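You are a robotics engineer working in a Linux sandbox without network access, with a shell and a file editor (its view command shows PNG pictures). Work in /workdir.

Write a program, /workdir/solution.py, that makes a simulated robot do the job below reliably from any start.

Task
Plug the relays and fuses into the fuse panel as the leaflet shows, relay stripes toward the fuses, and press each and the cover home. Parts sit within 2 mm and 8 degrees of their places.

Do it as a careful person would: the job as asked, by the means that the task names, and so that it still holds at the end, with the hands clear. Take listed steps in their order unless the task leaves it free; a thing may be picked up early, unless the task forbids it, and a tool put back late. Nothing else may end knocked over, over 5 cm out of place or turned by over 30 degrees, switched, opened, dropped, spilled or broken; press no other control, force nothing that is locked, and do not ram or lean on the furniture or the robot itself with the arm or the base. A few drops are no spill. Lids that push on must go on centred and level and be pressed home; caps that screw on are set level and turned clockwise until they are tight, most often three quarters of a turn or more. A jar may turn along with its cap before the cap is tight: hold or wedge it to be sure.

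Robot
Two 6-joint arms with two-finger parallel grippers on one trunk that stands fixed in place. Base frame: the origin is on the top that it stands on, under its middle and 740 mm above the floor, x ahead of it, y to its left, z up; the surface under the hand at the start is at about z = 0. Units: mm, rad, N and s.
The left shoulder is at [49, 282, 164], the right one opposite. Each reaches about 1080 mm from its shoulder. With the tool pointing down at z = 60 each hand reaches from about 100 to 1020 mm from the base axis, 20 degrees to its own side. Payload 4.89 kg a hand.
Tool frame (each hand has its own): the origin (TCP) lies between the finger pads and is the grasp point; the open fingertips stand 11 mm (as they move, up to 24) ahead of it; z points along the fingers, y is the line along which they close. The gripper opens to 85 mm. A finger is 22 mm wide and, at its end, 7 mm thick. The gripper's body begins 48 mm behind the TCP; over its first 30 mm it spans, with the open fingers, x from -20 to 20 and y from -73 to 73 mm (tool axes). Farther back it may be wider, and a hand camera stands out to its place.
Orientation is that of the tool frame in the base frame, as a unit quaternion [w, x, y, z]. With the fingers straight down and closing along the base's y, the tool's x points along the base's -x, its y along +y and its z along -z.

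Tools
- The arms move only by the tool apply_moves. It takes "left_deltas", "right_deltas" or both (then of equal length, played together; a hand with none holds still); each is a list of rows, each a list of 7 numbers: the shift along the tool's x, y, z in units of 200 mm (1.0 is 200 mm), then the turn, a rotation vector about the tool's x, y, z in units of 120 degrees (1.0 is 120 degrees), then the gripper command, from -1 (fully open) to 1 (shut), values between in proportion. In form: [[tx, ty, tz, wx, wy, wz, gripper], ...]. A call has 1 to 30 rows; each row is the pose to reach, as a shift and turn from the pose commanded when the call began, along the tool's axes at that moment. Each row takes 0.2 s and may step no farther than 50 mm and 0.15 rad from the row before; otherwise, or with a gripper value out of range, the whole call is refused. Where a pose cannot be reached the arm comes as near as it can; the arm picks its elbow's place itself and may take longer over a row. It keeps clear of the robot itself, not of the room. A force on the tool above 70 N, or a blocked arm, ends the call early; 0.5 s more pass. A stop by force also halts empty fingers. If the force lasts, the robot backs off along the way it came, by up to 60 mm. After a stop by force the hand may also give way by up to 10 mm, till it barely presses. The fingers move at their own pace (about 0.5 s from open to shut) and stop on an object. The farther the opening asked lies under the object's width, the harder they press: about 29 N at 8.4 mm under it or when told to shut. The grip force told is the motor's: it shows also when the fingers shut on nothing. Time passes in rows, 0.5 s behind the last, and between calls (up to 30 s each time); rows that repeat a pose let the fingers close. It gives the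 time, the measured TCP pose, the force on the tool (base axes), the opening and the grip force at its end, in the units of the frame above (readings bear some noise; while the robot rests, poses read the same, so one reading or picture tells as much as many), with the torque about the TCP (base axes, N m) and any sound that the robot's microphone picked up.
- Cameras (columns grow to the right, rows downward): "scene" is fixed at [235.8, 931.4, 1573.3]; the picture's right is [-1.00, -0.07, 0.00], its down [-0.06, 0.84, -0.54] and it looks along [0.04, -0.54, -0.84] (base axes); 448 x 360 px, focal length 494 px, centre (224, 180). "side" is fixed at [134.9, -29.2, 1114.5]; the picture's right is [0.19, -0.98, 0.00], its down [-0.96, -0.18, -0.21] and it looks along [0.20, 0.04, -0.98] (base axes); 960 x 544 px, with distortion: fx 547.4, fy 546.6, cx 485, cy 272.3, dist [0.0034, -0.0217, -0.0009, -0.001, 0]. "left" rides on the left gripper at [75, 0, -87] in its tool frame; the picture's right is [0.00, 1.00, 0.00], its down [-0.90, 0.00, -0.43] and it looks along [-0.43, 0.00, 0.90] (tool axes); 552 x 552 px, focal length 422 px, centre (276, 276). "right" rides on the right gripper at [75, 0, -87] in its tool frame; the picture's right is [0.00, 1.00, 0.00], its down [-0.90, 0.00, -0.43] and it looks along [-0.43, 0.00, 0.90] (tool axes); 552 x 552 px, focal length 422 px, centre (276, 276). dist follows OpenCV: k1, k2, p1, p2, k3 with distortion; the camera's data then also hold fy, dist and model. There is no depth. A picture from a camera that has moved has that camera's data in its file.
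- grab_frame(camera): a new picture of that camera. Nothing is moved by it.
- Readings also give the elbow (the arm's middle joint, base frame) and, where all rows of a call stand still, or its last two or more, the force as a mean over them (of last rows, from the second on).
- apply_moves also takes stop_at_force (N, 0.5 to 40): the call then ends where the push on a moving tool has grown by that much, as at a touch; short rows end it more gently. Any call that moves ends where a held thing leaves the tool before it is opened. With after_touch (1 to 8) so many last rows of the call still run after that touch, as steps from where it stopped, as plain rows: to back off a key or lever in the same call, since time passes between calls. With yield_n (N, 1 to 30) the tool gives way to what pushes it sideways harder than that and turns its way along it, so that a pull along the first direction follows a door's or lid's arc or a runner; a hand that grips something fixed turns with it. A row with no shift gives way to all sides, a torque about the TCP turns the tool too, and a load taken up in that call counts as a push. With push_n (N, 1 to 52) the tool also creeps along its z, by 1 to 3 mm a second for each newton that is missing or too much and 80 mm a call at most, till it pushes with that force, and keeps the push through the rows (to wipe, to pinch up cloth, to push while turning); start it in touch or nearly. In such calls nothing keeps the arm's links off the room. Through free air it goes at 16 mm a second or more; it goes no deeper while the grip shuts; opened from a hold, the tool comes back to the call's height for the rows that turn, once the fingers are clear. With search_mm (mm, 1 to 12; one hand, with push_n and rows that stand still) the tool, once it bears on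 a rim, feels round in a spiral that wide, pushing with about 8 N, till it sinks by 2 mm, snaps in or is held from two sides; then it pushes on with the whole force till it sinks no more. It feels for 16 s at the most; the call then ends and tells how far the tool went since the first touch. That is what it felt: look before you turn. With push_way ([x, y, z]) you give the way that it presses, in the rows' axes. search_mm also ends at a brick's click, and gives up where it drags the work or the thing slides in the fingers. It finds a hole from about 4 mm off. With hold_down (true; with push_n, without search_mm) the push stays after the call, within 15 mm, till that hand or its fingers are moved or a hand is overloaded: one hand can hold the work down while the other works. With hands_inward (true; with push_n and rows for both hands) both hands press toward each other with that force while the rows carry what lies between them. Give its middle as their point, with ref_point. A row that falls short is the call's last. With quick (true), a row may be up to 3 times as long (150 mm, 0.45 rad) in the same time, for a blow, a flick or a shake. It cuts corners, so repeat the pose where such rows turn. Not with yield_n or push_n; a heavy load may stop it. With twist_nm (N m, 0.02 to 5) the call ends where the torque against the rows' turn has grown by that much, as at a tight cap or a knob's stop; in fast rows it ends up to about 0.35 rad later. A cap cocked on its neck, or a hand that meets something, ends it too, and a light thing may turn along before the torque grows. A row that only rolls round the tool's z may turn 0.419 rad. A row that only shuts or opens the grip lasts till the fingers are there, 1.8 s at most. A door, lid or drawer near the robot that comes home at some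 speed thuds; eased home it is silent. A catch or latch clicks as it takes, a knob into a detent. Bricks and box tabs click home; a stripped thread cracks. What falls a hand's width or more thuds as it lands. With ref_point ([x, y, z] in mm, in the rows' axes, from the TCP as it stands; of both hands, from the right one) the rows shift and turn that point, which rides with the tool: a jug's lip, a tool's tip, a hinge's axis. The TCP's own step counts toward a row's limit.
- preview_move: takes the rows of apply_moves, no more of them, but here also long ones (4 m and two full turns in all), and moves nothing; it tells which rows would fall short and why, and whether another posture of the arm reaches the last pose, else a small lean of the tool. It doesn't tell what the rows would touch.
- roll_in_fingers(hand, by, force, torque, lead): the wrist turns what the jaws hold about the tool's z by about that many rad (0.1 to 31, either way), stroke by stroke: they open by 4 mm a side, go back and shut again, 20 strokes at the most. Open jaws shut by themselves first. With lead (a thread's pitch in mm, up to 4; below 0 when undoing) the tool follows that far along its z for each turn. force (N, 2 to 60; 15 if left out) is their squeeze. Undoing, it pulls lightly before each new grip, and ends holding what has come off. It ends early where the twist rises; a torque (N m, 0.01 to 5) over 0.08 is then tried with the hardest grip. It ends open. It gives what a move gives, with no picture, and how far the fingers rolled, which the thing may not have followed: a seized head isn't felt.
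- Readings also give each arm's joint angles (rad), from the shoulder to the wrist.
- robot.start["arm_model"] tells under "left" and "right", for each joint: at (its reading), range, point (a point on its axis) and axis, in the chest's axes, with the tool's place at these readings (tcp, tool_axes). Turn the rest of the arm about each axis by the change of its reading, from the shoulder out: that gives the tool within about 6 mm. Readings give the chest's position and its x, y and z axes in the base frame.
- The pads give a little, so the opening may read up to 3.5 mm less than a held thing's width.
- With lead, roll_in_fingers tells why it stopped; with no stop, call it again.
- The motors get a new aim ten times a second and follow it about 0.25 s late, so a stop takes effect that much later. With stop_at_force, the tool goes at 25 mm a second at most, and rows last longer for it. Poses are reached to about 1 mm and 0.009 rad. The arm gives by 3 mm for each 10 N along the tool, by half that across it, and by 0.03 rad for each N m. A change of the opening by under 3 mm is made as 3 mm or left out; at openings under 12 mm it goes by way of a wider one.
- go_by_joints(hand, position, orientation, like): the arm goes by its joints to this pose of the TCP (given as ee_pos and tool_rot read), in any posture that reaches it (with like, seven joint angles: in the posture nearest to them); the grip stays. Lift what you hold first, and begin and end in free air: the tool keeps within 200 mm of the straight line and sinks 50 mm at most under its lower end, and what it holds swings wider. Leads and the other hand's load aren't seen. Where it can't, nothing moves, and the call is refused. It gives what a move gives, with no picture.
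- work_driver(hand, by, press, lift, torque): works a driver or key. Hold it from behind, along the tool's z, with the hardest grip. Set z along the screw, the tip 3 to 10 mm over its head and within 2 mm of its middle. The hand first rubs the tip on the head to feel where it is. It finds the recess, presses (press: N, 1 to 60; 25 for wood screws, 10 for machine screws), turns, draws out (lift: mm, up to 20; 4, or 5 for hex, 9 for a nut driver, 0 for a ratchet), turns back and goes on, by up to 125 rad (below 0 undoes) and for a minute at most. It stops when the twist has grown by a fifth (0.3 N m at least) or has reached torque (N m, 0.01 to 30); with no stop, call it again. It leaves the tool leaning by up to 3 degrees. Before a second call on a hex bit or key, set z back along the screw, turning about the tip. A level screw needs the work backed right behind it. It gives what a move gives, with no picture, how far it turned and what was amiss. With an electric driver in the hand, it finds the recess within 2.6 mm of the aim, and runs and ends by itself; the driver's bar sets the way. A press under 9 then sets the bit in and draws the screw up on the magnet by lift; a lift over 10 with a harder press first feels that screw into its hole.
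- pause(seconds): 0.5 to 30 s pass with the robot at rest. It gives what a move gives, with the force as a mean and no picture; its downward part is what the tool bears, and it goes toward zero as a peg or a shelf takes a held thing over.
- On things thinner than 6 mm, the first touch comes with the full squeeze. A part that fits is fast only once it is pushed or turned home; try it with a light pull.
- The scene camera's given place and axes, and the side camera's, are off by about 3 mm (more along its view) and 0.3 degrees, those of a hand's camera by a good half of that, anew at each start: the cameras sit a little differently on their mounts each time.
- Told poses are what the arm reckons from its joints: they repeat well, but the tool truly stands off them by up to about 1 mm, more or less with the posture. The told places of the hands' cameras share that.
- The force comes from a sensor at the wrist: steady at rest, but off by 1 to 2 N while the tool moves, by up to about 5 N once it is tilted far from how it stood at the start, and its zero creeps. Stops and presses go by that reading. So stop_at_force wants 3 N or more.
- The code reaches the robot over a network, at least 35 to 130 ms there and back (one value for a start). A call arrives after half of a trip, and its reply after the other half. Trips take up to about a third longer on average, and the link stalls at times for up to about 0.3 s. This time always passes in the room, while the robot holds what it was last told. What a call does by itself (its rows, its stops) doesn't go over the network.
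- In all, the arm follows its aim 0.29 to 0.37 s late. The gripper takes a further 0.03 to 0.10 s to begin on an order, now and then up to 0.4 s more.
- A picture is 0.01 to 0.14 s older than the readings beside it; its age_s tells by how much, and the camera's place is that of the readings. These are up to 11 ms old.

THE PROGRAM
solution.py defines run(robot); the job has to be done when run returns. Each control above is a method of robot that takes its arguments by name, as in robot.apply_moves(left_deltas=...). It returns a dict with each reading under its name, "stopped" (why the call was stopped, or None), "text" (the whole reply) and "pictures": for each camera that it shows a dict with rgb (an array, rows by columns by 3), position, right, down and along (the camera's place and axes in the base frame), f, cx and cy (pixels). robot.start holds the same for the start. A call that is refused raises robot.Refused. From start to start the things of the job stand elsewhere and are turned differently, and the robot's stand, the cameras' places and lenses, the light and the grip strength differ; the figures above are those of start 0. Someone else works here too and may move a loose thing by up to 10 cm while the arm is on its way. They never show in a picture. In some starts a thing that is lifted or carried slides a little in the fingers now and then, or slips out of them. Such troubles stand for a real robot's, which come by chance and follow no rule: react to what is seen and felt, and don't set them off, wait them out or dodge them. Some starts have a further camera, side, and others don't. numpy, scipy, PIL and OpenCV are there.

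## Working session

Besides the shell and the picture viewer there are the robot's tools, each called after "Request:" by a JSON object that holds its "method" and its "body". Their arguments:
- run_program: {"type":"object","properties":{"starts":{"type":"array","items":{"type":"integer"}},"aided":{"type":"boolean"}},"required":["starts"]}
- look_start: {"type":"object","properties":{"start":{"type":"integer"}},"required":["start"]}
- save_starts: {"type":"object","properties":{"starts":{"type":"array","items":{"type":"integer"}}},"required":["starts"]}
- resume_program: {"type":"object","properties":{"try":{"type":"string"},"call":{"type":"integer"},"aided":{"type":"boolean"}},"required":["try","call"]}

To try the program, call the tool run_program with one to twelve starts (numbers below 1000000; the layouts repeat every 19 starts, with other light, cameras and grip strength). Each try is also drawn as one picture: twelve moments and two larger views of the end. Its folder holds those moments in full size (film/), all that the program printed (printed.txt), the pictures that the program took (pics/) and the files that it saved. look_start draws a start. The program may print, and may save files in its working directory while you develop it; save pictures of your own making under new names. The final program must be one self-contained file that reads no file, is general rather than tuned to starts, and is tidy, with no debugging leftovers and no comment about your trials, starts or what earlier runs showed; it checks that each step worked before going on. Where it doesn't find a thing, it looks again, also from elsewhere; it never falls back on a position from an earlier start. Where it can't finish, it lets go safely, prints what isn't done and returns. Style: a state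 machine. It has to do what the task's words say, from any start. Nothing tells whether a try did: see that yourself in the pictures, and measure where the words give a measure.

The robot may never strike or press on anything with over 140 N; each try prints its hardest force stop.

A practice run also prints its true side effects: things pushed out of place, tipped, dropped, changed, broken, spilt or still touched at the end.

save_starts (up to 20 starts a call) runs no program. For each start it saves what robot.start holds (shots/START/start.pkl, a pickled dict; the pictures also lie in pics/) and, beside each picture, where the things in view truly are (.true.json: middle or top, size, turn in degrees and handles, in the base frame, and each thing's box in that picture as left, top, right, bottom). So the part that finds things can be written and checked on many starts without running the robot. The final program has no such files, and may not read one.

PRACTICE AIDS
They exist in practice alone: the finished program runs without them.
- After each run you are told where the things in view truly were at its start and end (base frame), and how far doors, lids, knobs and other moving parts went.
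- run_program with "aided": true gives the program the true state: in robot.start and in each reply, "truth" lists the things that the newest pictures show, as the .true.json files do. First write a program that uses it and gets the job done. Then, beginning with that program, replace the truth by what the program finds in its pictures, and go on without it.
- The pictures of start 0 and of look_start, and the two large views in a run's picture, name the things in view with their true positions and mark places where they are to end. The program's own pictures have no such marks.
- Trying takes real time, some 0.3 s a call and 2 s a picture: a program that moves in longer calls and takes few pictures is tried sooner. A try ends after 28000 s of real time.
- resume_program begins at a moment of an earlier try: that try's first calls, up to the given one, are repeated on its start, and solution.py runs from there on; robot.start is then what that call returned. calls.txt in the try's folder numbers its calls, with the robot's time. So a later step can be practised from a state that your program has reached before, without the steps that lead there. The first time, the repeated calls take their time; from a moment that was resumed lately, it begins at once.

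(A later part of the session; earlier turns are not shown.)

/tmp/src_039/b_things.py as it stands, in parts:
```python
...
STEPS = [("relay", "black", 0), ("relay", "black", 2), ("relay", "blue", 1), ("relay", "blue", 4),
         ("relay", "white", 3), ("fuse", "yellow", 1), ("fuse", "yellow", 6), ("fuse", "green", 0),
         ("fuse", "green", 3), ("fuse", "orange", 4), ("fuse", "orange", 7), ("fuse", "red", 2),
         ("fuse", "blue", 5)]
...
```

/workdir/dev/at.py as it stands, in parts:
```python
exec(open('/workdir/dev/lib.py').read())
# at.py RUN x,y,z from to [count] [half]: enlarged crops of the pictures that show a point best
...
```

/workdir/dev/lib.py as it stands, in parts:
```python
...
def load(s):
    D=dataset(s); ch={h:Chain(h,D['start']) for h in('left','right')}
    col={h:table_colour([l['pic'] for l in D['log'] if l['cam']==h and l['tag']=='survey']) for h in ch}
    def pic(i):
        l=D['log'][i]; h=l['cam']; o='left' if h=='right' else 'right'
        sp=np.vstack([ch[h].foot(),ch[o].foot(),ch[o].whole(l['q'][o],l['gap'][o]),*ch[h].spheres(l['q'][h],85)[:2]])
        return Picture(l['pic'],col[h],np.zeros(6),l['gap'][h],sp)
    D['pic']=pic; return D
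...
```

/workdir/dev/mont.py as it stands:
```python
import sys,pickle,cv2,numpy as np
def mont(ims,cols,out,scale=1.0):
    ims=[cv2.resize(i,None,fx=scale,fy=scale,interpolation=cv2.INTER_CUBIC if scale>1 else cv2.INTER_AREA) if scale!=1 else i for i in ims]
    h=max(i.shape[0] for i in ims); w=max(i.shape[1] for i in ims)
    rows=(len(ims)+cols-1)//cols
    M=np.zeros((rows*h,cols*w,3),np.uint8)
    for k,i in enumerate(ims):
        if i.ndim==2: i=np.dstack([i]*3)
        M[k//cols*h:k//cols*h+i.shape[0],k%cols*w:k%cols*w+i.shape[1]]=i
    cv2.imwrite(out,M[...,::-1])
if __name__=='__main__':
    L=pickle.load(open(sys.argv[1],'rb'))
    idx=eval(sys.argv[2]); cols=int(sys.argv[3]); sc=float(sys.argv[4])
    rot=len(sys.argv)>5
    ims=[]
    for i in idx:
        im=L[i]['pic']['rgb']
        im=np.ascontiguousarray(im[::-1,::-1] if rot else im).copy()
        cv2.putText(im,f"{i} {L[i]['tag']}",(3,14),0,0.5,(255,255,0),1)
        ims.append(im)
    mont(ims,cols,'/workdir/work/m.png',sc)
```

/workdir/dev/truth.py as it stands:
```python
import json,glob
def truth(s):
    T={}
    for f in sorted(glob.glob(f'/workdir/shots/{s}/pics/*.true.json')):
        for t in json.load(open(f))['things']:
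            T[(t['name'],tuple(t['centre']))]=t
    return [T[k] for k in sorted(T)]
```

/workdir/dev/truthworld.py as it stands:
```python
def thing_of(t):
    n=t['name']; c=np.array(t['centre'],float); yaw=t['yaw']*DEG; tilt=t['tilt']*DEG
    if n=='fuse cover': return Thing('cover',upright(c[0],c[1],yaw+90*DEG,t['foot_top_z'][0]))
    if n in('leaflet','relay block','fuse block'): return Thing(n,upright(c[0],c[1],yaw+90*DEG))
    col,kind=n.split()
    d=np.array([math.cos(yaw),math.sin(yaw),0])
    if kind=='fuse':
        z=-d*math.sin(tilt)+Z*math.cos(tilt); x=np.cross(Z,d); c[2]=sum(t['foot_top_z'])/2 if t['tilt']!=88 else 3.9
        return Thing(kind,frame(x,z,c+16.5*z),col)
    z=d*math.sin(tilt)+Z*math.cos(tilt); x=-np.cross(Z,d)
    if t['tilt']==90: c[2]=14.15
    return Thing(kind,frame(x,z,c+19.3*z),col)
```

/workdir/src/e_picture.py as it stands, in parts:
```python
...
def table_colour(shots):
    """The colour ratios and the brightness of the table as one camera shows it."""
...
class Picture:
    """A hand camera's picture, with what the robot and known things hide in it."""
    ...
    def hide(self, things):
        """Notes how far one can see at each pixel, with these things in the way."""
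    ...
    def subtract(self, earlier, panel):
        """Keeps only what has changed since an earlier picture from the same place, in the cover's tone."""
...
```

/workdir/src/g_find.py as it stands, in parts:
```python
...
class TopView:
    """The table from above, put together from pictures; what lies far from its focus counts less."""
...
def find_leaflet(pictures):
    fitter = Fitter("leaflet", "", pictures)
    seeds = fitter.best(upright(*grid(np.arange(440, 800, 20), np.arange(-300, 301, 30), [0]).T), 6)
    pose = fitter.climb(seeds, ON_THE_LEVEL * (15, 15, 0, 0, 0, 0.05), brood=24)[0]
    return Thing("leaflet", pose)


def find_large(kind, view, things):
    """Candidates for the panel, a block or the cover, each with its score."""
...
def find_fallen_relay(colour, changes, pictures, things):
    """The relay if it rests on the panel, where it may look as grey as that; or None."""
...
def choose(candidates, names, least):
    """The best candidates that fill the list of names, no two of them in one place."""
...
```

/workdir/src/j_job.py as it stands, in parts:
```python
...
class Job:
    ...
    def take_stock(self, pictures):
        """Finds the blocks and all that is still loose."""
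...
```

```bash
cd /workdir; cat src/g_find.py
```

```text
# --------------------------------------------------------------------------------------
# Finding things
# --------------------------------------------------------------------------------------

ON_THE_LEVEL = np.array([1.0, 1.0, 0.0, 0.0, 0.0, 1.0])
LEAST_EVIDENCE = {"fuse": 0.6, "relay": 0.47, "cover": 0.43}


class TopView:
    """The table from above, put together from pictures; what lies far from its focus counts less."""

    CELL = 3.0
    POINTS = np.dstack(np.meshgrid(np.arange(-170, 860, CELL), np.arange(-780, 780, CELL), indexing="ij"))

    def __init__(self, pictures, focus=None):
        self.pictures, self.lookups = pictures, {}
        self.weight = 1.0 if focus is None else 1 - 0.6 * ramp(length(self.POINTS - focus[:2]), 100, 250)

    def tone(self, name, height):
        """The mean of a tone at that height over the pictures that show each cell."""
        if height not in self.lookups:
            points = np.dstack([self.POINTS, np.full(self.POINTS.shape[:2], height)])
            self.lookups[height] = [(picture.project(points)[0].astype(np.float32), picture.shows(points))
                                    for picture in self.pictures]
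        total, count = np.zeros((2,) + self.POINTS.shape[:2], np.float32)
        for picture, (pixels, shown) in zip(self.pictures, self.lookups[height]):
            total += shown * sample(picture.tone(name), pixels)
            count += shown
        return total / (count + 0.05)

    def spots(self, name, height, half, count, things):
        """Places (x, y, yaw) on the table where a patch of that tone and size stands out most."""
        tone, weight = self.tone(name, height), self.weight
        for panel in (thing for thing in things if thing.kind == "panel"):
            inside = -TABLE.moved(panel.pose).distance(np.dstack([self.POINTS, np.full(tone.shape, -100)]))
            tone, weight = tone * (inside > 0), weight * (inside > 25)
        size = int((math.hypot(*half) + 15) / self.CELL)
        offsets = np.dstack(np.mgrid[-size:size + 1, -size:size + 1]) * self.CELL
        yaws = np.arange(0, 180, 180 if half[0] == half[1] else 5) * DEG
        answers = []
        for yaw in yaws:
            excess = (np.abs(offsets @ turn(Z, yaw)[:2, :2]) - half).max(axis=-1)
            patch, ring = excess < 0, (excess > 5) & (excess < 14)
            answers.append(cv2.filter2D(tone, -1, np.float32(patch / patch.sum() - 0.8 * ring / ring.sum())))
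        answer, yaw = weight * np.max(answers, axis=0), yaws[np.argmax(answers, axis=0)]
        found = []
        while len(found) < count and answer.max() > 0.08:
            cell = np.unravel_index(answer.argmax(), answer.shape)
            found.append((*self.POINTS[cell], yaw[cell]))
            answer[length(self.POINTS - self.POINTS[cell]) < 2.2 * min(half)] = 0
        return found


def showing(pictures, point, radius, count):
    """The pictures that show the surroundings of a point best."""
    points = (point + radius * grid((-1, 0, 1), (-1, 0, 1), [0]))[None]
    shares = np.array([picture.shows(points, radius).mean() for picture in pictures])
    merits = shares - np.array([length(picture.eye - point) for picture in pictures]) / 1500
    return [pictures[index] for index in np.argsort(-merits)[:count] if shares[index] > 0.4 * shares.max() > 0]


def find_leaflet(pictures):
    fitter = Fitter("leaflet", "", pictures)
    seeds = fitter.best(upright(*grid(np.arange(440, 800, 20), np.arange(-300, 301, 30), [0]).T), 6)
    pose = fitter.climb(seeds, ON_THE_LEVEL * (15, 15, 0, 0, 0, 0.05), brood=24)[0]
    return Thing("leaflet", pose)


def find_large(kind, view, things):
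    """Candidates for the panel, a block or the cover, each with its score."""
    figure, found = FIGURES[kind], []
    top = PANEL_TOP if kind == "panel" else 0.0
    for x, y, yaw in view.spots(figure.tone, 20, figure.box.half[:2], 5 if kind == "cover" else 2, things):
        pictures = showing(view.pictures, np.array([x, y, 20]), 50, 4)
        if pictures:
            seeds = upright(x, y, yaw + np.array([0, 0, math.pi, math.pi]), top)
            pose, score = Fitter(kind, "", pictures).climb(seeds, ON_THE_LEVEL * (4, 4, 0, 0, 0, 0.04), rounds=11)
            if not intrudes(Thing(kind, pose), things):
                found.append((score, Thing(kind, pose)))
    return found


def fit_resting(fitter, kind, attitude, centre, floor, reach=4):
    steps = range(-reach, reach + 1, 4)
    x, y, yaw = grid(steps, steps, np.arange(0, 360, 5 if kind == "cover" else 15) * DEG).T
    seeds = fitter.best(at_rest(kind, attitude, centre[0] + x, centre[1] + y, yaw, floor), 5)
    if kind == "cover":
        seeds = fitter.best(np.concatenate(seeds[:, None] @ shift(grid([0], range(-100, 101, 4), [0]))), 5)
    return fitter.climb(seeds, ON_THE_LEVEL * (2, 2, 0, 0, 0, 0.04 if kind == "cover" else 0.1), brood=24)


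def fit_tumbled(fitter, centre):
    """Fits a part in any attitude and at any height, near a point and where the pictures show most of its colour."""
    count = 2000
    way = fitter.pictures[0].eye - centre
    on_ray = centre + way * ((RANDOM.uniform(4, 62, count) - centre[2]) / way[2])[:, None]
    around = np.tile(on_ray, (10, 1)) + RANDOM.uniform(-18, 18, (10 * count, 3)) * (1, 1, 0)
    shares = sum(sample(cv2.GaussianBlur(picture.tone(fitter.colour), (0, 0), 20), picture.project(around[None])[0])[0]
                 for picture in fitter.pictures)
    centres = np.vstack([on_ray + RANDOM.normal(0, 2.5, (count, 3)), *[around[np.argsort(-shares)[:count // 10]]] * 10])
    seeds = pose_of(Rotation.random(len(centres), RANDOM).as_matrix(), centres) @ shift(-fitter.pivot)
    pose = fitter.climb(fitter.best(seeds, 24), (3, 3, 4, 0.25, 0.25, 0.25), rounds=12)[0]
    # A body looks much the same when turned by quarters; the pins tell which way it is.
    return fitter.climb(fitter.best(quarter_turns(pose, fitter.pivot), 8), (1.5, 1.5, 2, 0.1, 0.1, 0.1), rounds=12)


def find_fallen_cover(pictures):
    """The cover if it rests on the panel or beside it, though not flat on the table; or None.

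    Its roll is left out unless it lies on its side: upright jaws hold it all the same.
    """
    fitter, fits = Fitter("cover", "", pictures), []
    height, pitch, roll = grid(range(15, 80, 8), np.arange(-18, 19, 6) * DEG, np.arange(-90, 90, 15) * DEG).T
    for x, y, yaw in TopView(pictures).spots("smoke", 50, fitter.figure.box.half[:2], 3, []):
        seeds = upright(x, y, yaw, height) @ turn(X, pitch) @ turn(Y, roll) @ shift(-fitter.pivot)
        fits.append(fitter.climb(fitter.best(seeds, 16), (4, 10, 4, 0.04, 0.15, 0.04), 14, axes=turn(Z, yaw)[:3, :3]))
    poses = [pose for pose, _ in fits if placed(pose, fitter.pivot[None])[0, 2] > 18]
    pose = max(poses, key=fitter.evidence, default=None)
    if pose is None or fitter.evidence(pose) < 0.5:
        return None
    across = unit(np.cross(pose[:3, 1], Z))
    level = frame(across, np.cross(across, pose[:3, 1]), origin_of(pose @ shift(fitter.pivot))) @ shift(-fitter.pivot)
    return Thing("cover", level if abs(pose[2, 2]) > 0.55 else pose)


def find_fallen_relay(colour, changes, pictures, things):
    """The relay if it rests on the panel, where it may look as grey as that; or None."""
    found, height = [], PANEL_TOP + LYING["relay"][1]
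    for x, y, _ in TopView(changes).spots("smoke", height, (11, 11), 6, []):
        relay = Thing("relay", at_rest("relay", LYING["relay"], x, y, 0.0, PANEL_TOP), colour)
        near = showing(pictures, relay.centre, 12, 4)
        if near and floor_under(relay.centre, things) > PANEL_TOP - 1:
            relay, evidence = examine(relay, near, things)
            if evidence > LEAST_EVIDENCE["relay"] and not intrudes(relay, things):
                found.append((evidence, relay))
    return max(found, key=lambda candidate: candidate[0], default=(0, None))[1]


def quarter_turns(pose, pivot):
    return pose @ shift(pivot) @ pose_of(Rotation.create_group("O").as_matrix()) @ shift(-pivot)


def intrudes(thing, others):
    """Whether a thing's body would reach deep into another thing, or lie in good part within one."""
    body = thing.boxes()[0]
    outer, inner = (placed(body.pose, grid(*[steps] * 3) * body.half)
                    for steps in ((-1, 0, 1), np.linspace(-0.8, 0.8, 5)))
    return any(box.distance(outer).min() < -5 or np.mean(box.distance(inner) < 0) > 0.25
               for box in POST + [box for other in others for box in other.boxes()])


def find_parts(kind, colour, view, things, any_attitude=False):
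    """Candidates for the parts of one kind and colour, each with its score."""
    found, searches = [], [(colour, LYING[kind], 1.0)]
    if kind == "relay":
        # One that is upside down shows only its black base, which tells less.
        searches.append(("black", STANDING[kind][0], 0.8))
    for (tone, attitude, trust), floor in itertools.product(searches, (0, 23)):
        height = floor + 1.7 * attitude[1]
        for x, y, _ in view.spots(tone, height, (11, 11), 9 if tone == "black" else 6, things):
            centre = np.array([x, y, height])
            under, pictures = floor_under(centre, things), showing(view.pictures, centre, 12, 3)
            if pictures and (any_attitude or (under > 0) == (floor > 0)):
                fitter = Fitter(kind, colour, pictures)
                part = Thing(kind, fit_resting(fitter, kind, attitude, centre, under)[0], colour)
                if any_attitude:
                    part.pose = examine(part, pictures, things)[0].pose
                if not intrudes(part, things):
                    found.append((trust * fitter.evidence(part.pose), part))
    return found


def find_loose(kind, colour, view, things):
    return find_large(kind, view, things) if kind == "cover" else find_parts(kind, colour, view, things)


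def choose(candidates, names, least):
    """The best candidates that fill the list of names, no two of them in one place."""
    chosen, names = [], list(names)
    for score, thing in sorted(candidates, key=lambda candidate: -candidate[0]):
        if (score > least and thing.name in names
                and all(length(thing.centre - other.centre) > 21 for other in chosen)):
            chosen.append(thing)
            names.remove(thing.name)
    return chosen


# --------------------------------------------------------------------------------------
# Measuring things from close by
# --------------------------------------------------------------------------------------

def rectified(picture, pose, low, high, cell):
    """The brightness on a patch of a frame's x-y plane, where it is in view, and its points."""
    spots = np.dstack(np.meshgrid(*(np.arange(a, b + cell / 2, cell) for a, b in zip(low, high)), indexing="ij"))
    points = placed(pose, np.dstack([spots, np.zeros(spots.shape[:2])]))
    return sample(picture.light, picture.project(points)[0]), picture.shows(points, 8), spots


def sight_slots(picture, panel):
    """The numbers of the slots that a picture shows clearly, and their pixel positions."""
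    cell, search, low = 0.25, 24, np.array([-56, -122])
    light, shown, spots = rectified(picture, panel, low, -low, cell)
    dark = cv2.morphologyEx(light, cv2.MORPH_BLACKHAT, np.ones((25, 25), np.uint8)) * shown

    def window(slot, margin=0.0, offset=0):
        first, last = (np.round((slot[:2] + sign * (slot[2:] + margin) - low) / cell).astype(int) + offset
                       for sign in (-1, 1))
        return slice(first[0], last[0] + 1), slice(first[1], last[1] + 1)

    pattern = np.zeros_like(dark)
    for slot in SLOTS:
        pattern[window(slot)] = 1
    pattern = (pattern - cv2.blur(pattern, (17, 17)))[search:-search, search:-search]
    answer = cv2.matchTemplate(dark, pattern, cv2.TM_CCORR)
    offset = np.array(np.unravel_index(answer.argmax(), answer.shape)) - search
    numbers, middles = [], []
    for number, slot in enumerate(SLOTS):
        around = window(slot, 1.5, offset)
        contrast = np.percentile(dark[around], 85)
        weights = ramp(dark[around] / (contrast + 1e-6), 0.35, 0.65).ravel()
        if shown[around].all() and contrast > 0.2 and 0.6 < weights.sum() * cell ** 2 / (4 * slot[2] * slot[3]) < 1.4:
            numbers.append(number)
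            middles.append((*weights @ spots[around].reshape(-1, 2) / weights.sum(), 0))
    return numbers, picture.project(placed(panel, np.reshape(middles, (-1, 3))))[0]


def measure_panel(pictures, panel):
    """The panel's pose and the error of the camera's mounting, from the slots in one hand's pictures."""
    sightings = [(picture, *sight_slots(picture, panel)) for picture in pictures]
    sightings = [sighting for sighting in sightings if len(sighting[1]) >= 10]
    if len(sightings) < 3:
        return None
    spreads = np.r_[10, 10, 0.05, [1.2] * 3, [0.003] * 3, [0.35] * 3 * len(sightings)]

    def residuals(scaled):
        values = scaled * spreads
        slots = placed(panel @ upright(*values[:3]), np.c_[SLOTS[:, :2], np.zeros(len(SLOTS))])
        misses = []
        for (picture, numbers, pixels), sway in zip(sightings, values[9:].reshape(-1, 3)):
            camera = shift(sway) @ nudged(picture.told, values[3:9])
            misses.append(picture.pixels(placed(inverse(camera), slots[numbers])) - pixels)
        misses = np.concatenate(misses).ravel() / 0.5
        return np.r_[misses / (1 + (misses / 2) ** 2) ** 0.25, scaled]

    values = least_squares(residuals, np.zeros(len(spreads))).x * spreads
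    return panel @ upright(*values[:3]), values[3:9]


def examine(thing, pictures, others):
    """Fits a thing afresh around its place, in whatever attitude it has. Returns it and the evidence."""
    kind, centre = thing.kind, thing.centre
    if kind == "cover" and abs(thing.pose[2, 1]) > 0.9:
        # It has been stood on its end; which of its sides is open is known only from that.
        pose, evidence = refit(thing, pictures)
        return Thing(kind, pose), evidence
    supports = [GROUND] + [box for other in others for box in other.boxes() if box.distance(centre) < 60]
    floor = floor_under(centre, others)
    # A fuse's pins hardly show against the panel.
    pins_unclear = kind == "fuse" and floor > PANEL_TOP - 1
    fitter = Fitter(kind, thing.colour, pictures, () if kind == "cover" else supports, 0.05 if pins_unclear else 0.2)
    fits = [fit_resting(fitter, kind, attitude, centre, floor, 8) for attitude in [LYING[kind]] + STANDING[kind]]
    pose, score = max(fits, key=lambda fit: fit[1])
    fits = [fitter.climb(np.array([pose, pose, thing.pose]), (1.5, 1.5, 2, 0.12, 0.12, 0.06), rounds=12)]
    good_enough = 0.66 if pose[2, 3] < 15 else 0.9
    while kind != "cover" and len(fits) < 4 and max(fit[1] for fit in fits) < good_enough:
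        fits.append(fit_tumbled(fitter, centre))
    tumbled, better = max(fits, key=lambda fit: fit[1])
    distance, angle = apart(pose @ shift(fitter.pivot), tumbled @ shift(fitter.pivot))
    sunk = kind == "cover" and placed(tumbled, SHAPES[kind][0].corners())[:, 2].min() < -2.5
    if better > score + 0.045 and (distance > 3.5 or angle > 0.15) and not sunk:
        pose = tumbled
    found = Thing(kind, pose, thing.colour, facing_known=not pins_unclear)
    if kind != "fuse":
        found = face_relay(found, fitter) if kind == "relay" else face_cover(found, pictures)
    return found, fitter.evidence(found.pose)


def true_to_colour(thing, pictures):
    """Whether no other colour of its kind fits a thing clearly better."""
    scores = {colour: Fitter(kind, colour, pictures).score(thing.pose[None])[0]
              for kind, colour, _ in STEPS if kind == thing.kind}
    return all(score < scores[thing.colour] + 0.06 for score in scores.values())


def refit(thing, pictures):
    """The pose of a thing that may have been pushed a little, and the evidence for it."""
    fitter = Fitter(thing.kind, thing.colour, pictures)
    spread = ON_THE_LEVEL * (2, 2, 0, 0, 0, 1.2 / fitter.figure.box.half.max())
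    pose = fitter.climb(np.array([thing.pose] * 2), spread)[0]
    return pose, fitter.evidence(pose)


def has_slid(kind, grasp, before, after):
    """Whether the edges of a held part lie elsewhere in the hand's picture than they did."""
    corners = before.pixels(placed(inverse(grasp @ CAMERA_ON_TOOL), SHAPES[kind][0].corners()))
    (left, top), (right, bottom) = np.clip([corners.min(axis=0), corners.max(axis=0)], 7, 540).astype(int)
    inset = (right - left) // 5
    first, second = (np.sqrt(picture.edges()[:, left + inset:right - inset, 2]) for picture in (before, after))
    return cv2.matchTemplate(second[top - 7:bottom + 7], first[top - 6:bottom + 6], cv2.TM_CCOEFF_NORMED).max() < 0.24


def face_cover(cover, pictures):
    """Turns the cover's pose so that its label, seen as print or as a dark patch, is at -x."""
    poses, signs = cover.pose @ turn(Z, [0, math.pi]), np.zeros(2)
    for (side, pose), picture in itertools.product(enumerate(poses), pictures):
        light, shown, _ = rectified(picture, pose @ frame(Z, -X, (-21, 0, 0)), (10, -50), (19, 50), 0.5)
        if abs(unit(picture.eye - cover.centre) @ pose[:3, 0]) > 0.3 and shown.mean() > 0.9:
            levels = [np.median(light[:, first:first + 12]) for first in (20, 48, 140, 168)]
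            busy = [np.median(np.abs(np.diff(light[:, a:b])).mean(axis=1)) for a, b in ((64, 136), (0, 32), (168, 200))]
            signs[side] += min(abs(levels[0] - levels[1]), abs(levels[2] - levels[3]))
            signs[side] += 3 * max(busy[0] - max(busy[1:]), 0)
    return Thing("cover", poses[signs.argmax()], facing_known=bool(signs.max() > 0.02 + 2 * signs.min()))


def upside_down(cover, pictures):
    """Whether the cover lies open side up: only then does its far wall look much lighter than its near one."""
    contrasts = []
    for picture in pictures:
        across = unit(picture.eye - cover.centre) @ cover.pose[:3, 0]
        spots = grid((-21, 21), [*range(-100, -44, 5), *range(45, 101, 5)], range(9, 20, 2)) * (np.sign(across), 1, 1)
        walls = placed(cover.pose, spots).reshape(2, -1, 3)
        shown = picture.shows(walls).all(axis=0)
        if abs(across) > 0.5 and shown.mean() > 0.3:
            far, near = np.median(sample(picture.light, picture.project(walls)[0])[:, shown], axis=1)
            contrasts.append(far - near)
    return cover.pose[2, 2] > 0.9 and bool(contrasts) and np.mean(contrasts) > 0.16


def stripe_contrast(pose, colour, picture):
    """How clearly a picture shows the stripe where a relay at that pose has it; NaN if that side is out of view."""
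    if unit(picture.eye - origin_of(pose)) @ pose[:3, 2] < 0.3:
        return np.nan
    light, shown, _ = rectified(picture, pose, (-14.5, -8), (10, 8), 0.5)
    if shown[:21].mean() < 0.85:
        return np.nan
    light = -light if colour == "white" else light
    ridge = np.minimum(light[6:15] - light[:9], light[6:15] - light[12:21])
    lettering = np.median(np.ptp(light[24:], axis=1))
    return min(np.percentile(ridge, 20, axis=1).max(), 2 * lettering)


def face_relay(relay, fitter):
    """Turns a relay's pose by quarters till its pins and its stripe are where the pictures show them."""
    poses = quarter_turns(relay.pose, fitter.pivot)
    contrasts = np.fmax.reduce([[stripe_contrast(pose, relay.colour, picture) for pose in poses]
                                for picture in fitter.pictures])
    scores = fitter.score(poses)
    contrasts[scores < scores.max() - 0.12] = np.nan
    merits = scores + np.nan_to_num(0.3 * ramp(contrasts, 0.04, 0.3) - 0.08)
    # Where nothing tells, the stripe is taken to stand upright.
    best = np.argmax(merits + 0.01 * poses[:, 2, 1])
    rival = np.nanmax(np.r_[np.delete(contrasts, best), 0])
    return Thing("relay", poses[best], relay.colour, facing_known=bool(contrasts[best] > max(0.14, 1.8 * rival)))
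```

```bash
cd /workdir; cat /sys/fs/cgroup/memory.events /sys/fs/cgroup/memory.peak /sys/fs/cgroup/memory.max 2>&1 | head; dmesg 2>&1 | tail -20; free -m; ls -la --time-style=full-iso runs/041_start24*/printed.txt
```

```text
cat: /sys/fs/cgroup/memory.events: No such file or directory
cat: /sys/fs/cgroup/memory.peak: No such file or directory
cat: /sys/fs/cgroup/memory.max: No such file or directory
bash: line 308: dmesg: command not found
               total        used        free      shared  buff/cache   available
Mem:            3984         376        3296          13         563        3607
Swap:              0           0           0
-rw-r--r-- 1 agent agent   0 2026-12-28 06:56:01.246046281 +0000 runs/041_start242/printed.txt
-rw-r--r-- 1 agent agent 180 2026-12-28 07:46:17.087697861 +0000 runs/041_start243/printed.txt
-rw-r--r-- 1 agent agent 164 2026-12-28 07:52:13.847714917 +0000 runs/041_start244/printed.txt
-rw-r--r-- 1 agent agent 171 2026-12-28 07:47:39.575701805 +0000 runs/041_start245/printed.txt
-rw-r--r-- 1 agent agent 165 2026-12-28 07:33:50.391662165 +0000 runs/041_start246/printed.txt
-rw-r--r-- 1 agent agent 182 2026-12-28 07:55:08.851723283 +0000 runs/041_start247/printed.txt
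```

```bash
cd /workdir; cat src/f_fit.py; cat dev/lib.py; cat dev/show.sh
```

```text
# --------------------------------------------------------------------------------------
# Fitting the things' shapes to pictures
# --------------------------------------------------------------------------------------

PIN_PLACES = [(8.4, 0), (-7.7, 0), (0, 8.4), (0, -8.4)]
# The middle and the half sizes of each slot in the panel's top.
SLOTS = np.array([(FUSE_ROW + x, home_on_panel("fuse", n)[1, 3], 5.3, 1.8) for n in range(8) for x in (-8.2, 8.2)]
                 + [(RELAY_ROW + x, home_on_panel("relay", n)[1, 3] + y, *((1.6, 4.35) if x > 0 else (4.35, 1.6)))
                    for n in range(5) for x, y in PIN_PLACES])


class Figure:
    """What a thing looks like: a box of one tone, and marks of other tones on or near it."""

    def __init__(self, box, tone=None, marks=(), spacing=5.0, fringe=1.6, black_base=False):
        self.box, self.tone, self.marks, self.fringe, self.black_base = box, tone, marks, fringe, black_base
        counts = np.clip(np.round(2 * box.half / spacing), 2, 9).astype(int)
        steps = [((np.arange(n) + 0.5) * 2 / n - 1) for n in counts]
        faces, edges = [], []
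        for axis, sign in itertools.product(range(3), (-1, 1)):
            spots = grid(*[[sign] if other == axis else steps[other][::2] - steps[other][::2].mean()
                           for other in range(3)])
            area = np.prod(np.delete(box.half, axis)) / len(spots)
            faces += [(*spot * box.half, *sign * area * np.eye(3)[axis]) for spot in spots]
        for axis, first, second in itertools.product(range(3), (-1, 1), (-1, 1)):
            along, a, b = np.roll(np.eye(3), -axis, axis=0)
            edges += [(*(step * along + first * a + second * b) * box.half,
                       *along * box.half[axis] / counts[axis], *first * a, *second * b) for step in steps[axis]]
        self.face_points, self.face_areas = np.hsplit(np.array(faces), 2)
        self.edge_points, self.edge_steps, *self.edge_normals = np.hsplit(np.array(edges), 4)

    def agreement(self, picture, poses, colour, unseen, trust):
        """How well the thing at each pose explains a picture, from 0 to about 0.9.

        What is hidden counts as unseen, and trust is the weight of the marks. White shows only
        where it faces up: elsewhere it takes on the table's colour, though it never looks black.
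        """
        local = inverse(picture.camera) @ poses @ self.box.pose
        eye = origin_of(inverse(local))[:, None]
        body = picture.tone(self.tone or colour)

        def mean(values, weights, pixels, points, hidden=unseen):
            seen = sample(picture.depth, pixels) > np.maximum(points[..., 2] - 4, 1)
            values = np.where(seen, values, hidden)
            return (np.sum(values * weights, axis=1) + 1e-3 * hidden) / (np.sum(weights, axis=1) + 1e-3)

        def paint(normals):
            """For faces with these normals: 2 for the body's tone, 1 for black and 0 for neither."""
            up = dot(poses[:, None, 2, :3], unit(normals)) > (0.55 if colour == "white" else -2)
            return np.where((normals[:, 2] < 0) & self.black_base & (colour != "black"), 1, 2 * up)

        def match(paints, pixels):
            values = sample(body, pixels)
            return np.where(paints == 1, sample(picture.tone("black"), pixels), values) if self.black_base else values

        points = placed(local, self.face_points)
        pixels, paints = picture.pixels(points), paint(self.face_areas)
        facing = np.maximum(dot(unit(eye - self.face_points), self.face_areas), 0)
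        fill = mean(match(paints, pixels), facing * (paints > 0), pixels, points)
        if colour == "white":
            fill -= 2 * mean(sample(picture.tone("black"), pixels) * (paints == 0), facing, pixels, points, 0.0)

        points = placed(local, self.edge_points)
        pixels = picture.pixels(points)
        step = picture.pixels(placed(local, self.edge_points + self.edge_steps)) - pixels
        extent, normal = length(step), unit(step[..., ::-1] * (1, -1))
        first, second = (dot(eye - self.edge_points, normals) > 0 for normals in self.edge_normals)
        sides = first * paint(self.edge_normals[0]), second * paint(self.edge_normals[1])
        outward = np.where((sides[0] > sides[1])[..., None], *self.edge_normals[::-1])
        normal *= np.sign(dot(normal, picture.pixels(placed(local, self.edge_points + outward)) - pixels))[..., None]
        reach = normal * (self.fringe * picture.focal / np.maximum(points[..., 2:], 1.0))
        paints = np.maximum(*sides)
        outline = mean(match(paints, pixels - reach) - match(paints, pixels + reach),
                       extent * (sides[0] != sides[1]), pixels, points)
        tensor = sample(picture.edges(), pixels)
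        across = dot(tensor, np.dstack([normal[..., 0] ** 2, 2 * normal.prod(axis=-1), normal[..., 1] ** 2]))
        edges = mean(np.sqrt(np.maximum(across, 0)), extent * ((first ^ second) + 0.4 * (first & second)),
                     pixels, points)

        marks = []
        for tone, spots in self.marks:
            spots = placed(inverse(self.box.pose), spots)
            way = eye - spots
            way = np.where(np.abs(way) < 1e-6, 1e-6, way)
            near, far = ((sign * np.sign(way) * self.box.half - spots) / way for sign in (-1, 1))
            behind = (near.max(axis=-1) < far.min(axis=-1)) & (far.min(axis=-1) > 0)
            points = placed(local, spots)
            pixels = picture.pixels(points)
            marks.append(mean(np.where(behind, 0.5, sample(picture.tone(tone), pixels)),
                              np.where(behind, 0.3, 1.0), pixels, points))
        return 0.22 * fill + 0.28 * outline + 0.5 * edges + (trust * (np.mean(marks, axis=0) - edges) if marks else 0)


FIGURES = {
    "fuse": Figure(Box.spanning((-13.7, -4, -22), (13.7, 4, 0)), spacing=4.0, marks=[
        ("metal", grid((-10.2, -6.2, 6.2, 10.2), [0], (-24.5, -27.5, -30.5)))]),
    "relay": Figure(Box.spanning((-13.8, -13.8, -27), (13.8, 13.8, 0)), black_base=True, marks=[
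        ("metal", np.array([(x, y, z) for x, y in PIN_PLACES for z in (-30.5, -33.5, -36.5)])),
        ("black", np.vstack([grid((-9, 0, 9), (-14.2, 14.2), [-26.6]), grid((-14.2, 14.2), (-9, 0, 9), [-26.6]),
                             grid((-11, -7, 7, 11), (-11, 11), [-27.7])]))]),
    "cover": Figure(SHAPES["cover"][0], "smoke", spacing=12.0, fringe=3.0),
    "panel": Figure(SHAPES["panel"][0], "grey", spacing=12.0, fringe=3.0, marks=[
        ("black", np.c_[SLOTS[:, :2], np.full(len(SLOTS), 0.1)]),
        ("white", grid((7.5, 14.5), (np.arange(5) - 2) * RELAY_PITCH, [0.1]))]),
    "relay block": Figure(SHAPES["relay block"][0], "wood", spacing=12.0, fringe=3.0),
    "fuse block": Figure(SHAPES["fuse block"][0], "wood", spacing=12.0, fringe=3.0),
    "leaflet": Figure(LEAFLET_BOARD, "white", spacing=20.0, fringe=5.0),
}
RANDOM = np.random.default_rng(0)


class Fitter:
    """Searches for the pose of one thing that agrees best with some pictures."""

    def __init__(self, kind, colour, pictures, supports=(), trust=0.2):
        self.figure, self.colour, self.pictures = FIGURES[kind], colour, pictures
        self.shape, self.supports, self.trust = SHAPES[kind], supports, trust
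        self.pivot = origin_of(self.figure.box.pose)

    def score(self, poses, unseen=0.4):
        chunks = np.array_split(poses, 1 + len(poses) // 1500)
        scores = np.concatenate([np.mean([self.figure.agreement(picture, chunk, self.colour, unseen, self.trust)
                                          for picture in self.pictures], axis=0) for chunk in chunks])
        return scores - 0.012 * self.unrest(poses) if self.supports else scores

    def unrest(self, poses):
        """By how much each pose floats above its supports or sinks into them. Pins may stand in holes."""
        body, pins = (placed(poses @ box.pose, grid(*[(-1, 0, 1)] * 3) * box.half) for box in self.shape)
        body_gaps, pin_gaps = (np.min([box.distance(points).min(axis=-1) for box in self.supports], axis=0)
                               for points in (body, pins))
        sunk = -np.minimum(body_gaps, pins[..., 2].min(axis=-1))
        return np.maximum(np.maximum(sunk, np.minimum(body_gaps, pin_gaps)) - 1.5, 0)

    def best(self, poses, count):
        return poses[np.argsort(-self.score(poses))[:count]]

    def climb(self, poses, spread, rounds=9, brood=40, axes=np.eye(3)):
        """Improves each pose by ever smaller random shifts and turns; returns the best and its score.

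        The spread gives the first size of the three shifts and the three turns along the axes.
        """
        def varied(twists):
            middles = placed(poses, self.pivot[None])
            return (shift(middles + twists[..., :3] @ axes.T) @ turn(twists[..., 3:] @ axes.T)
                    @ shift(-middles) @ poses[:, None])

        for number, scale in enumerate(np.geomspace(1, 0.08, rounds)):
            twists = RANDOM.normal(size=(len(poses), brood // 2, 6)) * scale * np.array(spread)
            twists = np.concatenate([twists, -twists], axis=1)
            scores = self.score(varied(twists).reshape(-1, 4, 4)).reshape(len(poses), -1)
            weights = np.exp(-np.argsort(np.argsort(-scores)) / (0.06 * brood))[..., None]
            poses = varied(np.sum(twists * weights, axis=1, keepdims=True) / weights.sum(axis=1, keepdims=True))[:, 0]
            if number >= 2:
                poses = self.best(poses, (len(poses) + 1) // 2)
        scores = self.score(poses)
        return poses[scores.argmax()], scores.max()

    def evidence(self, pose):
        """The score of what is in view at a pose, lowered where that is little."""
        low, high = (self.score(pose[None], unseen)[0] for unseen in (0.0, 1.0))
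        return low / (0.1 + 0.9 * (1 + low - high))


import glob,sys,pickle,json,time
for _f in sorted(glob.glob('/workdir/src/[a-z]_*.py')): exec(compile(open(_f).read(),_f,'exec'))
sys.path.insert(0,'/workdir/dev')
from truth import truth
from mont import mont
np.set_printoptions(precision=2,suppress=True,linewidth=200)
def start_of(s): return pickle.load(open(f'/workdir/shots/{s}/start.pkl','rb'))
exec(open('/workdir/dev/truthworld.py').read())
def dataset(s):
    f=sorted(glob.glob(f'/workdir/runs/*_start{s}/data.pkl'))[-1]
    D=pickle.load(open(f,'rb'))
    for l in D['log']: l['pic']['rgb']=cv2.imdecode(l['pic'].pop('png'),1)
    D['truth']=[t for t in D['truth'] if t['name'].split()[-1] in('fuse','relay','cover','block','leaflet')]
    return D
def scatter(sets,xr,yr,size=560):
    im=np.full((size,size,3),255,np.uint8)
    f=lambda x,y:(int((x-xr[0])/(xr[1]-xr[0])*size),int((yr[1]-y)/(yr[1]-yr[0])*size))
    st=0.1 if xr[1]-xr[0]<1.3 else 0.5
    for v in np.arange(-5,5,st):
        cv2.line(im,f(v,yr[0]),f(v,yr[1]),(225,)*3); cv2.line(im,f(xr[0],v),f(xr[1],v),(225,)*3)
        cv2.putText(im,'%.1f'%v,(f(v,0)[0],size-4),0,0.4,(0,0,0)); cv2.putText(im,'%.1f'%v,(2,f(0,v)[1]),0,0.4,(0,0,0))
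    for c,P in sets:
        for x,y in P: cv2.circle(im,f(x,y),1,c,-1)
    return im
def load(s):
    D=dataset(s); ch={h:Chain(h,D['start']) for h in('left','right')}
    col={h:table_colour([l['pic'] for l in D['log'] if l['cam']==h and l['tag']=='survey']) for h in ch}
    def pic(i):
        l=D['log'][i]; h=l['cam']; o='left' if h=='right' else 'right'
        sp=np.vstack([ch[h].foot(),ch[o].foot(),ch[o].whole(l['q'][o],l['gap'][o]),*ch[h].spheres(l['q'][h],85)[:2]])
        return Picture(l['pic'],col[h],np.zeros(6),l['gap'][h],sp)
    D['pic']=pic; return D
def draw(im,p,boxes,c=(0,255,0),k=1,off=(0,0)):
    for b in boxes:
        uv,d=p.project(b.corners()); uv=((uv-off)*k-0.5)*16
        for i,j in itertools.combinations(range(8),2):
            if np.abs(CORNERS[i]-CORNERS[j]).sum()==2 and min(d[i],d[j])>5: cv2.line(im,np.int32(uv[i]),np.int32(uv[j]),c,1,cv2.LINE_AA,4)
    return im
COLS=dict(black=(0,0,0),blue=(40,80,220),white=(150,150,170),yellow=(200,190,0),green=(0,170,0),orange=(255,130,0),red=(220,0,0))
def layout(things,title='',k=0.62):
    im=np.full((int(760*k),int(1200*k),3),255,np.uint8)
    f=lambda P:np.int32(np.c_[(600-P[:,1])*k,(660-P[:,0])*k]*16)
    for t in things:
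        for b in t.boxes():
            cv2.polylines(im,[cv2.convexHull(f(b.corners()))],True,COLS.get(t.colour,(120,90,60)),1,cv2.LINE_AA,4)
    for c,r in(((60,420),78),((60,-420),78),((0,0),46)): cv2.circle(im,f(np.array([c]))[0],int(r*k*16),(90,90,90),1,cv2.LINE_AA,4)
    cv2.putText(im,title,(4,16),0,0.6,(0,0,0)); return im
def shots(run):
    S=pickle.load(open(f'/workdir/runs/{run}/shots.pkl','rb'))
    cols={s['cam']:s['colour'] for s in S if s['colour'] is not None}
    def pic(i,hide=True):
        s=S[i]; p=dict(s['pic']); p['rgb']=cv2.imdecode(p['jpg'],1)
        P=Picture(p,cols[s['cam']],s['err'],s['gap'],s['spheres'])
        if hide: P.hide([Thing(*t) for t in s['things']])
        return P
    return S,pic
#!/bin/bash
# show.sh run step [max lines]
awk -v s="$2" '/^[A-Z_]+ [0-9]+ /{on=($2==s)} on' runs/$1/log.txt | grep -v -E "^(PLAN|APPROACH|PICK|CARRY) " | cut -c1-${W:-170} | sed 's/  */ /g' | sed -n "${3:-1,60}p"
```

```bash
cd /workdir; ls runs/041_start242/pics/*.png | xargs -n1 basename | tr '\n' ' '; cat runs/041_start242/pics/249_left.json; grep -n "grab_frame" runs/041_start242/calls.txt | wc -l; cat dev/resurvey.py | head -30; cat src/b_things.py
```

```text
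000_left.png 000_right.png 000_scene.png 000_side.png 011_left.png 014_left.png 018_left.png 021_left.png 025_left.png 028_left.png 032_left.png 038_right.png 041_right.png 045_right.png 048_right.png 052_right.png 056_right.png 059_right.png 063_right.png 067_right.png 074_right.png 078_right.png 084_left.png 087_left.png 091_left.png 097_left.png 101_left.png 106_left.png 114_right.png 120_right.png 127_right.png 137_right.png 144_right.png 148_right.png 155_left.png 160_left.png 170_left.png 173_left.png 176_left.png 180_left.png 183_left.png 186_left.png 189_left.png 195_right.png 198_right.png 201_right.png 204_right.png 208_right.png 212_right.png 216_right.png 220_right.png 223_right.png 229_right.png 232_right.png 237_left.png 241_left.png 244_left.png 249_left.png {"position": [345.2, -97.4, 203.3], "right": [-0.9852, -0.1715, -0.0005], "down": [-0.1322, 0.7575, 0.6394], "along": [-0.1093, 0.63, -0.7689], "f": 422.3, "cx": 276.0, "cy": 276.0, "age_s": 0.112}54
exec(open('/workdir/dev/fake.py').read())
def surveys(run):
    """yields (job, pictures, truth) for each scan of a run"""
    S,pic=shots(run); groups=[]
    for i,s in enumerate(S):
        if s['state'] in('FIND_PANEL','SURVEY'):
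            if groups and groups[-1][-1]==i-1 and len(groups[-1])<14: groups[-1].append(i)
            else: groups.append([i])
    for g in groups:
        later=next(s for s in S[g[0]:] if s['things']); T={}
        for i in g:
            for t in S[i]['truth'] or []: T[t['name'],tuple(t['centre'])]=t
        T=[thing_of(t) for t in T.values() if t['name'].split()[-1] in('fuse','relay','cover') and abs(t['centre'][1])<650]
        things=[Thing(*t) for t in later['things']]; panel=[t for t in things if t.kind=='panel'][0]
        def seated(t): return t.kind!='cover' and any(length(origin_of(panel.pose@home_on_panel(k,n))-origin_of(t.pose))<4 for k,c,n in STEPS if k==t.kind)
        job=Job(FakeRobot(start_of(int(run.split('start')[1])%19)))
        job.fixed=[panel]+[t for t in things if t.kind=='leaflet']+[t for t in T if seated(t)]
        loose=[t for t in T if not seated(t)]; job.steps=[(t.kind,t.colour,0) for t in loose]
        yield g,job,[pic(i,False) for i in g],loose
if __name__=='__main__':
  for run in sys.argv[1:]:
    for g,job,P,loose in surveys(run):
        t0=time.time(); C=[]; _c=choose
        def choose(c,n,l): C[:]=c; return _c(c,n,l)
        job.take_stock(P); choose=_c
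        got=[t for t in job.rig.things if t not in job.fixed and 'block' not in t.kind]; sc={id(t):s for s,t in C}
        near=lambda t,L:any(u.name==t.name and length(u.centre-t.centre)<12 for u in L)
        print(run,g[0],'%.0fs'%(time.time()-t0),'blocks',sum('block' in t.kind for t in job.rig.things),'MISS',[(t.name,*t.centre[:2].astype(int).tolist(),round(max([float(s) for s,u in C if u.name==t.name and length(u.centre-t.centre)<12],default=0),2)) for t in loose if not near(t,got)],
              'FALSE',[(t.name,*t.centre.astype(int).tolist(),round(float(sc[id(t)]),2)) for t in got if not near(t,loose)],'least true %.2f'%min(sc[id(t)] for t in got if near(t,loose)),flush=True)
# --------------------------------------------------------------------------------------
# The things of the job
# --------------------------------------------------------------------------------------

# The panel's frame lies in its top face, x from the fuse row toward the relay row. A part's
# frame lies in the middle of its top face and is parallel to the panel's once it is plugged
# in. The other things have theirs on the table, under their middle. The table is given in the
# panel's frame, the wall in the leaflet's.
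PANEL_TOP = 26.0
PIN_LENGTH = 11.0
FUSE_ROW, FUSE_PITCH, FUSE_HEIGHT = -30.0, 27.0, 22.0
RELAY_ROW, RELAY_PITCH, RELAY_HEIGHT = 34.0, 48.0, 27.6
COVER_HEIGHT = 28.0
ON_LEAFLET = shift((-96, 0, 0)) @ turn(Y, -60 * DEG)
LEAFLET_BOARD = Box.spanning((0, -210, -2), (306, 210, 0)).moved(ON_LEAFLET)
TABLE = Box.spanning((-420, -610, -200), (430, 610, -PANEL_TOP))
GROUND = Box.spanning((-2000, -2000, -200), (2000, 2000, 0))
WALL = Box.spanning((115, -2000, 0), (600, 2000, 2000))

SHAPES = {
    "fuse": [Box.spanning((-14.4, -4.2, -22), (14.4, 4.2, 0)),
             Box.spanning((-12.2, -1.5, -33), (12.2, 1.5, -22))],
    "relay": [Box.spanning((-14.15, -14.15, -27.6), (14.15, 14.15, 0)),
              Box.spanning((-11, -9, -38.6), (9, 9, -27.6))],
    "cover": [Box.spanning((-21, -114, 0), (21, 114, COVER_HEIGHT))],
    "panel": [Box.spanning((-64, -124, -PANEL_TOP), (58, 124, 0)),
              Box.spanning((-65.5, -125.5, -PANEL_TOP), (59.5, 125.5, -12)),
              Box.spanning((-14, -142, -PANEL_TOP), (14, 142, -16)),
              Box.spanning((58, 76, -PANEL_TOP), (74, 100, 0))]
             + [Box.spanning((-45, y - 2.5, 0), (-15, y + 2.5, 8)) for y in (-109, 109)],
    "relay block": [Box.spanning((-60, -85, 0), (60, 85, 21))],
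    "fuse block": [Box.spanning((-60, -78, 0), (60, 78, 21))],
    "leaflet": [Box.spanning((0, -210, -150), (306, 210, 0)).moved(ON_LEAFLET),
                Box.spanning((-97, -212, 0), (97, 212, 3))],
}
# A part at rest: how it is turned, and how high the middle of its body is above the support.
LYING = {"fuse": (turn(X, 88 * DEG), 4.2), "relay": (turn(X, 90 * DEG), 14.0), "cover": (np.eye(4), 14.0)}
ON_ITS_PINS = (np.eye(4), 24.8)
STANDING = {"fuse": [(turn(Y, 90 * DEG), 14.2), (turn(X, 180 * DEG), 11.0)],
            "relay": [(turn(X, 180 * DEG), 13.8), ON_ITS_PINS],
            "cover": [(turn(Y, 90 * DEG), 21.0)]}
COVER_ON_END = [(turn(X, side * 90 * DEG), 114.0) for side in (-1, 1)]

# The leaflet's steps in their order: kind, colour and socket, counted from the left.
STEPS = [("relay", "black", 0), ("relay", "black", 2), ("relay", "blue", 1), ("relay", "blue", 4),
         ("relay", "white", 3), ("fuse", "yellow", 1), ("fuse", "yellow", 6), ("fuse", "green", 0),
         ("fuse", "green", 3), ("fuse", "orange", 4), ("fuse", "orange", 7), ("fuse", "red", 2),
         ("fuse", "blue", 5)]


def home_on_panel(kind, socket):
    """The pose, in the panel's frame, of a part or the cover that is pressed home."""
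    if kind == "fuse":
        return shift((FUSE_ROW, (3.5 - socket) * FUSE_PITCH, FUSE_HEIGHT))
    if kind == "relay":
        return shift((RELAY_ROW, (2 - socket) * RELAY_PITCH, RELAY_HEIGHT))
    return shift((FUSE_ROW, 0, 0))


@dataclass(eq=False)
class Thing:
    kind: str
    pose: np.ndarray
    colour: str = ""
    facing_known: bool = False

    @property
    def name(self):
        return f"{self.colour} {self.kind}".strip()

    def boxes(self):
        return [box.moved(self.pose) for box in SHAPES[self.kind]]

    @property
    def centre(self):
        """The middle of its body."""
        return origin_of(self.pose @ SHAPES[self.kind][0].pose)


def at_rest(kind, attitude, x, y, yaw, floor=0.0):
    """Poses of a part that rests in an attitude with its middle over these places."""
    tilt, height = attitude
    return upright(x, y, yaw, floor + height) @ tilt @ inverse(SHAPES[kind][0].pose)


def floor_under(point, things):
    """The height of the flat top that lies under a point."""
    tops = [box.corners()[:, 2].max() for thing in things if thing.kind not in ("fuse", "relay", "leaflet")
            for box in thing.boxes()[:1] if box.distance(np.array([*point[:2], box.pose[2, 3]])) < 0]
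    return max(tops, default=0.0)


def outline_points(kind):
    """Points on a thing's surface, in its frame, that stand for it in collision checks."""
    points = []
    for box in SHAPES[kind]:
        ranges = [np.linspace(-h, h, 2 + int(h // 10)) for h in box.half]
        points.append(placed(box.pose, grid(*ranges)))
    return np.vstack(points)
```

```bash
cd /workdir; mkdir -p work; cat > work/r242.py <<'EOF'
exec(open('/workdir/dev/lib.py').read())
import resource
from PIL import Image
R='/workdir/runs/041_start242/pics/'
def shot(n):
    f=glob.glob(R+'%03d_*.png'%n)[0]; j=json.load(open(f[:-3]+'json')); j['rgb']=np.array(Image.open(f).convert('RGB')); return j,f.split('_')[-1][:-4]
def rss(): return resource.getrusage(resource.RUSAGE_SELF).ru_maxrss//1024
scan=[11,14,18,21,25,28,32,38,41,45,48,52,56,59]
col={h:table_colour([shot(n)[0] for n in scan if shot(n)[1]==h]) for h in('left','right')}
sp=np.array([[60,420,0,70.],[60,-420,0,70.]])
def P(n): s,h=shot(n); return Picture(s,col[h],np.zeros(6),85,sp)
print('rss',rss())
ps=[P(n) for n in scan]; print('rss',rss())
leaf=find_leaflet(ps)
for p in ps: p.hide([leaf])
panel=choose(find_large('panel',TopView(ps),[leaf]),['panel'],0.5)[0]; print(panel.centre,'rss',rss())
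class J(Job):
    def __init__(s):
        s.fixed=[panel,leaf]; s.steps=STEPS+[('cover','',0)]; s.phantoms=[]; s.fell_at=None; s.rig=type('R',(),{})()
j=J(); j.take_stock(ps); print('rss',rss())
early=[63,67,74,78,84,87,91,97]; late=[220,223,229,232,237,241,244,249]
pics=[];ch=[]
for a,b in zip(early,late):
    e=P(a); e.hide([]); p=P(b); p.hide([panel,leaf]); pics.append(p); c=P(b); c.subtract(e,panel.pose); ch.append(c)
print('rss',rss()); t=time.time()
r=find_fallen_relay('black',ch,pics,[panel,leaf]); print(r and r.centre,time.time()-t,'rss',rss())
EOF
OMP_NUM_THREADS=1 timeout 500 python3 work/r242.py
```

```text
rss 116
rss 211
[316.59 -12.52  13.  ] rss 388
rss 638
rss 638
[304.54 -59.62  40.  ] 21.926814079284668 rss 671
```

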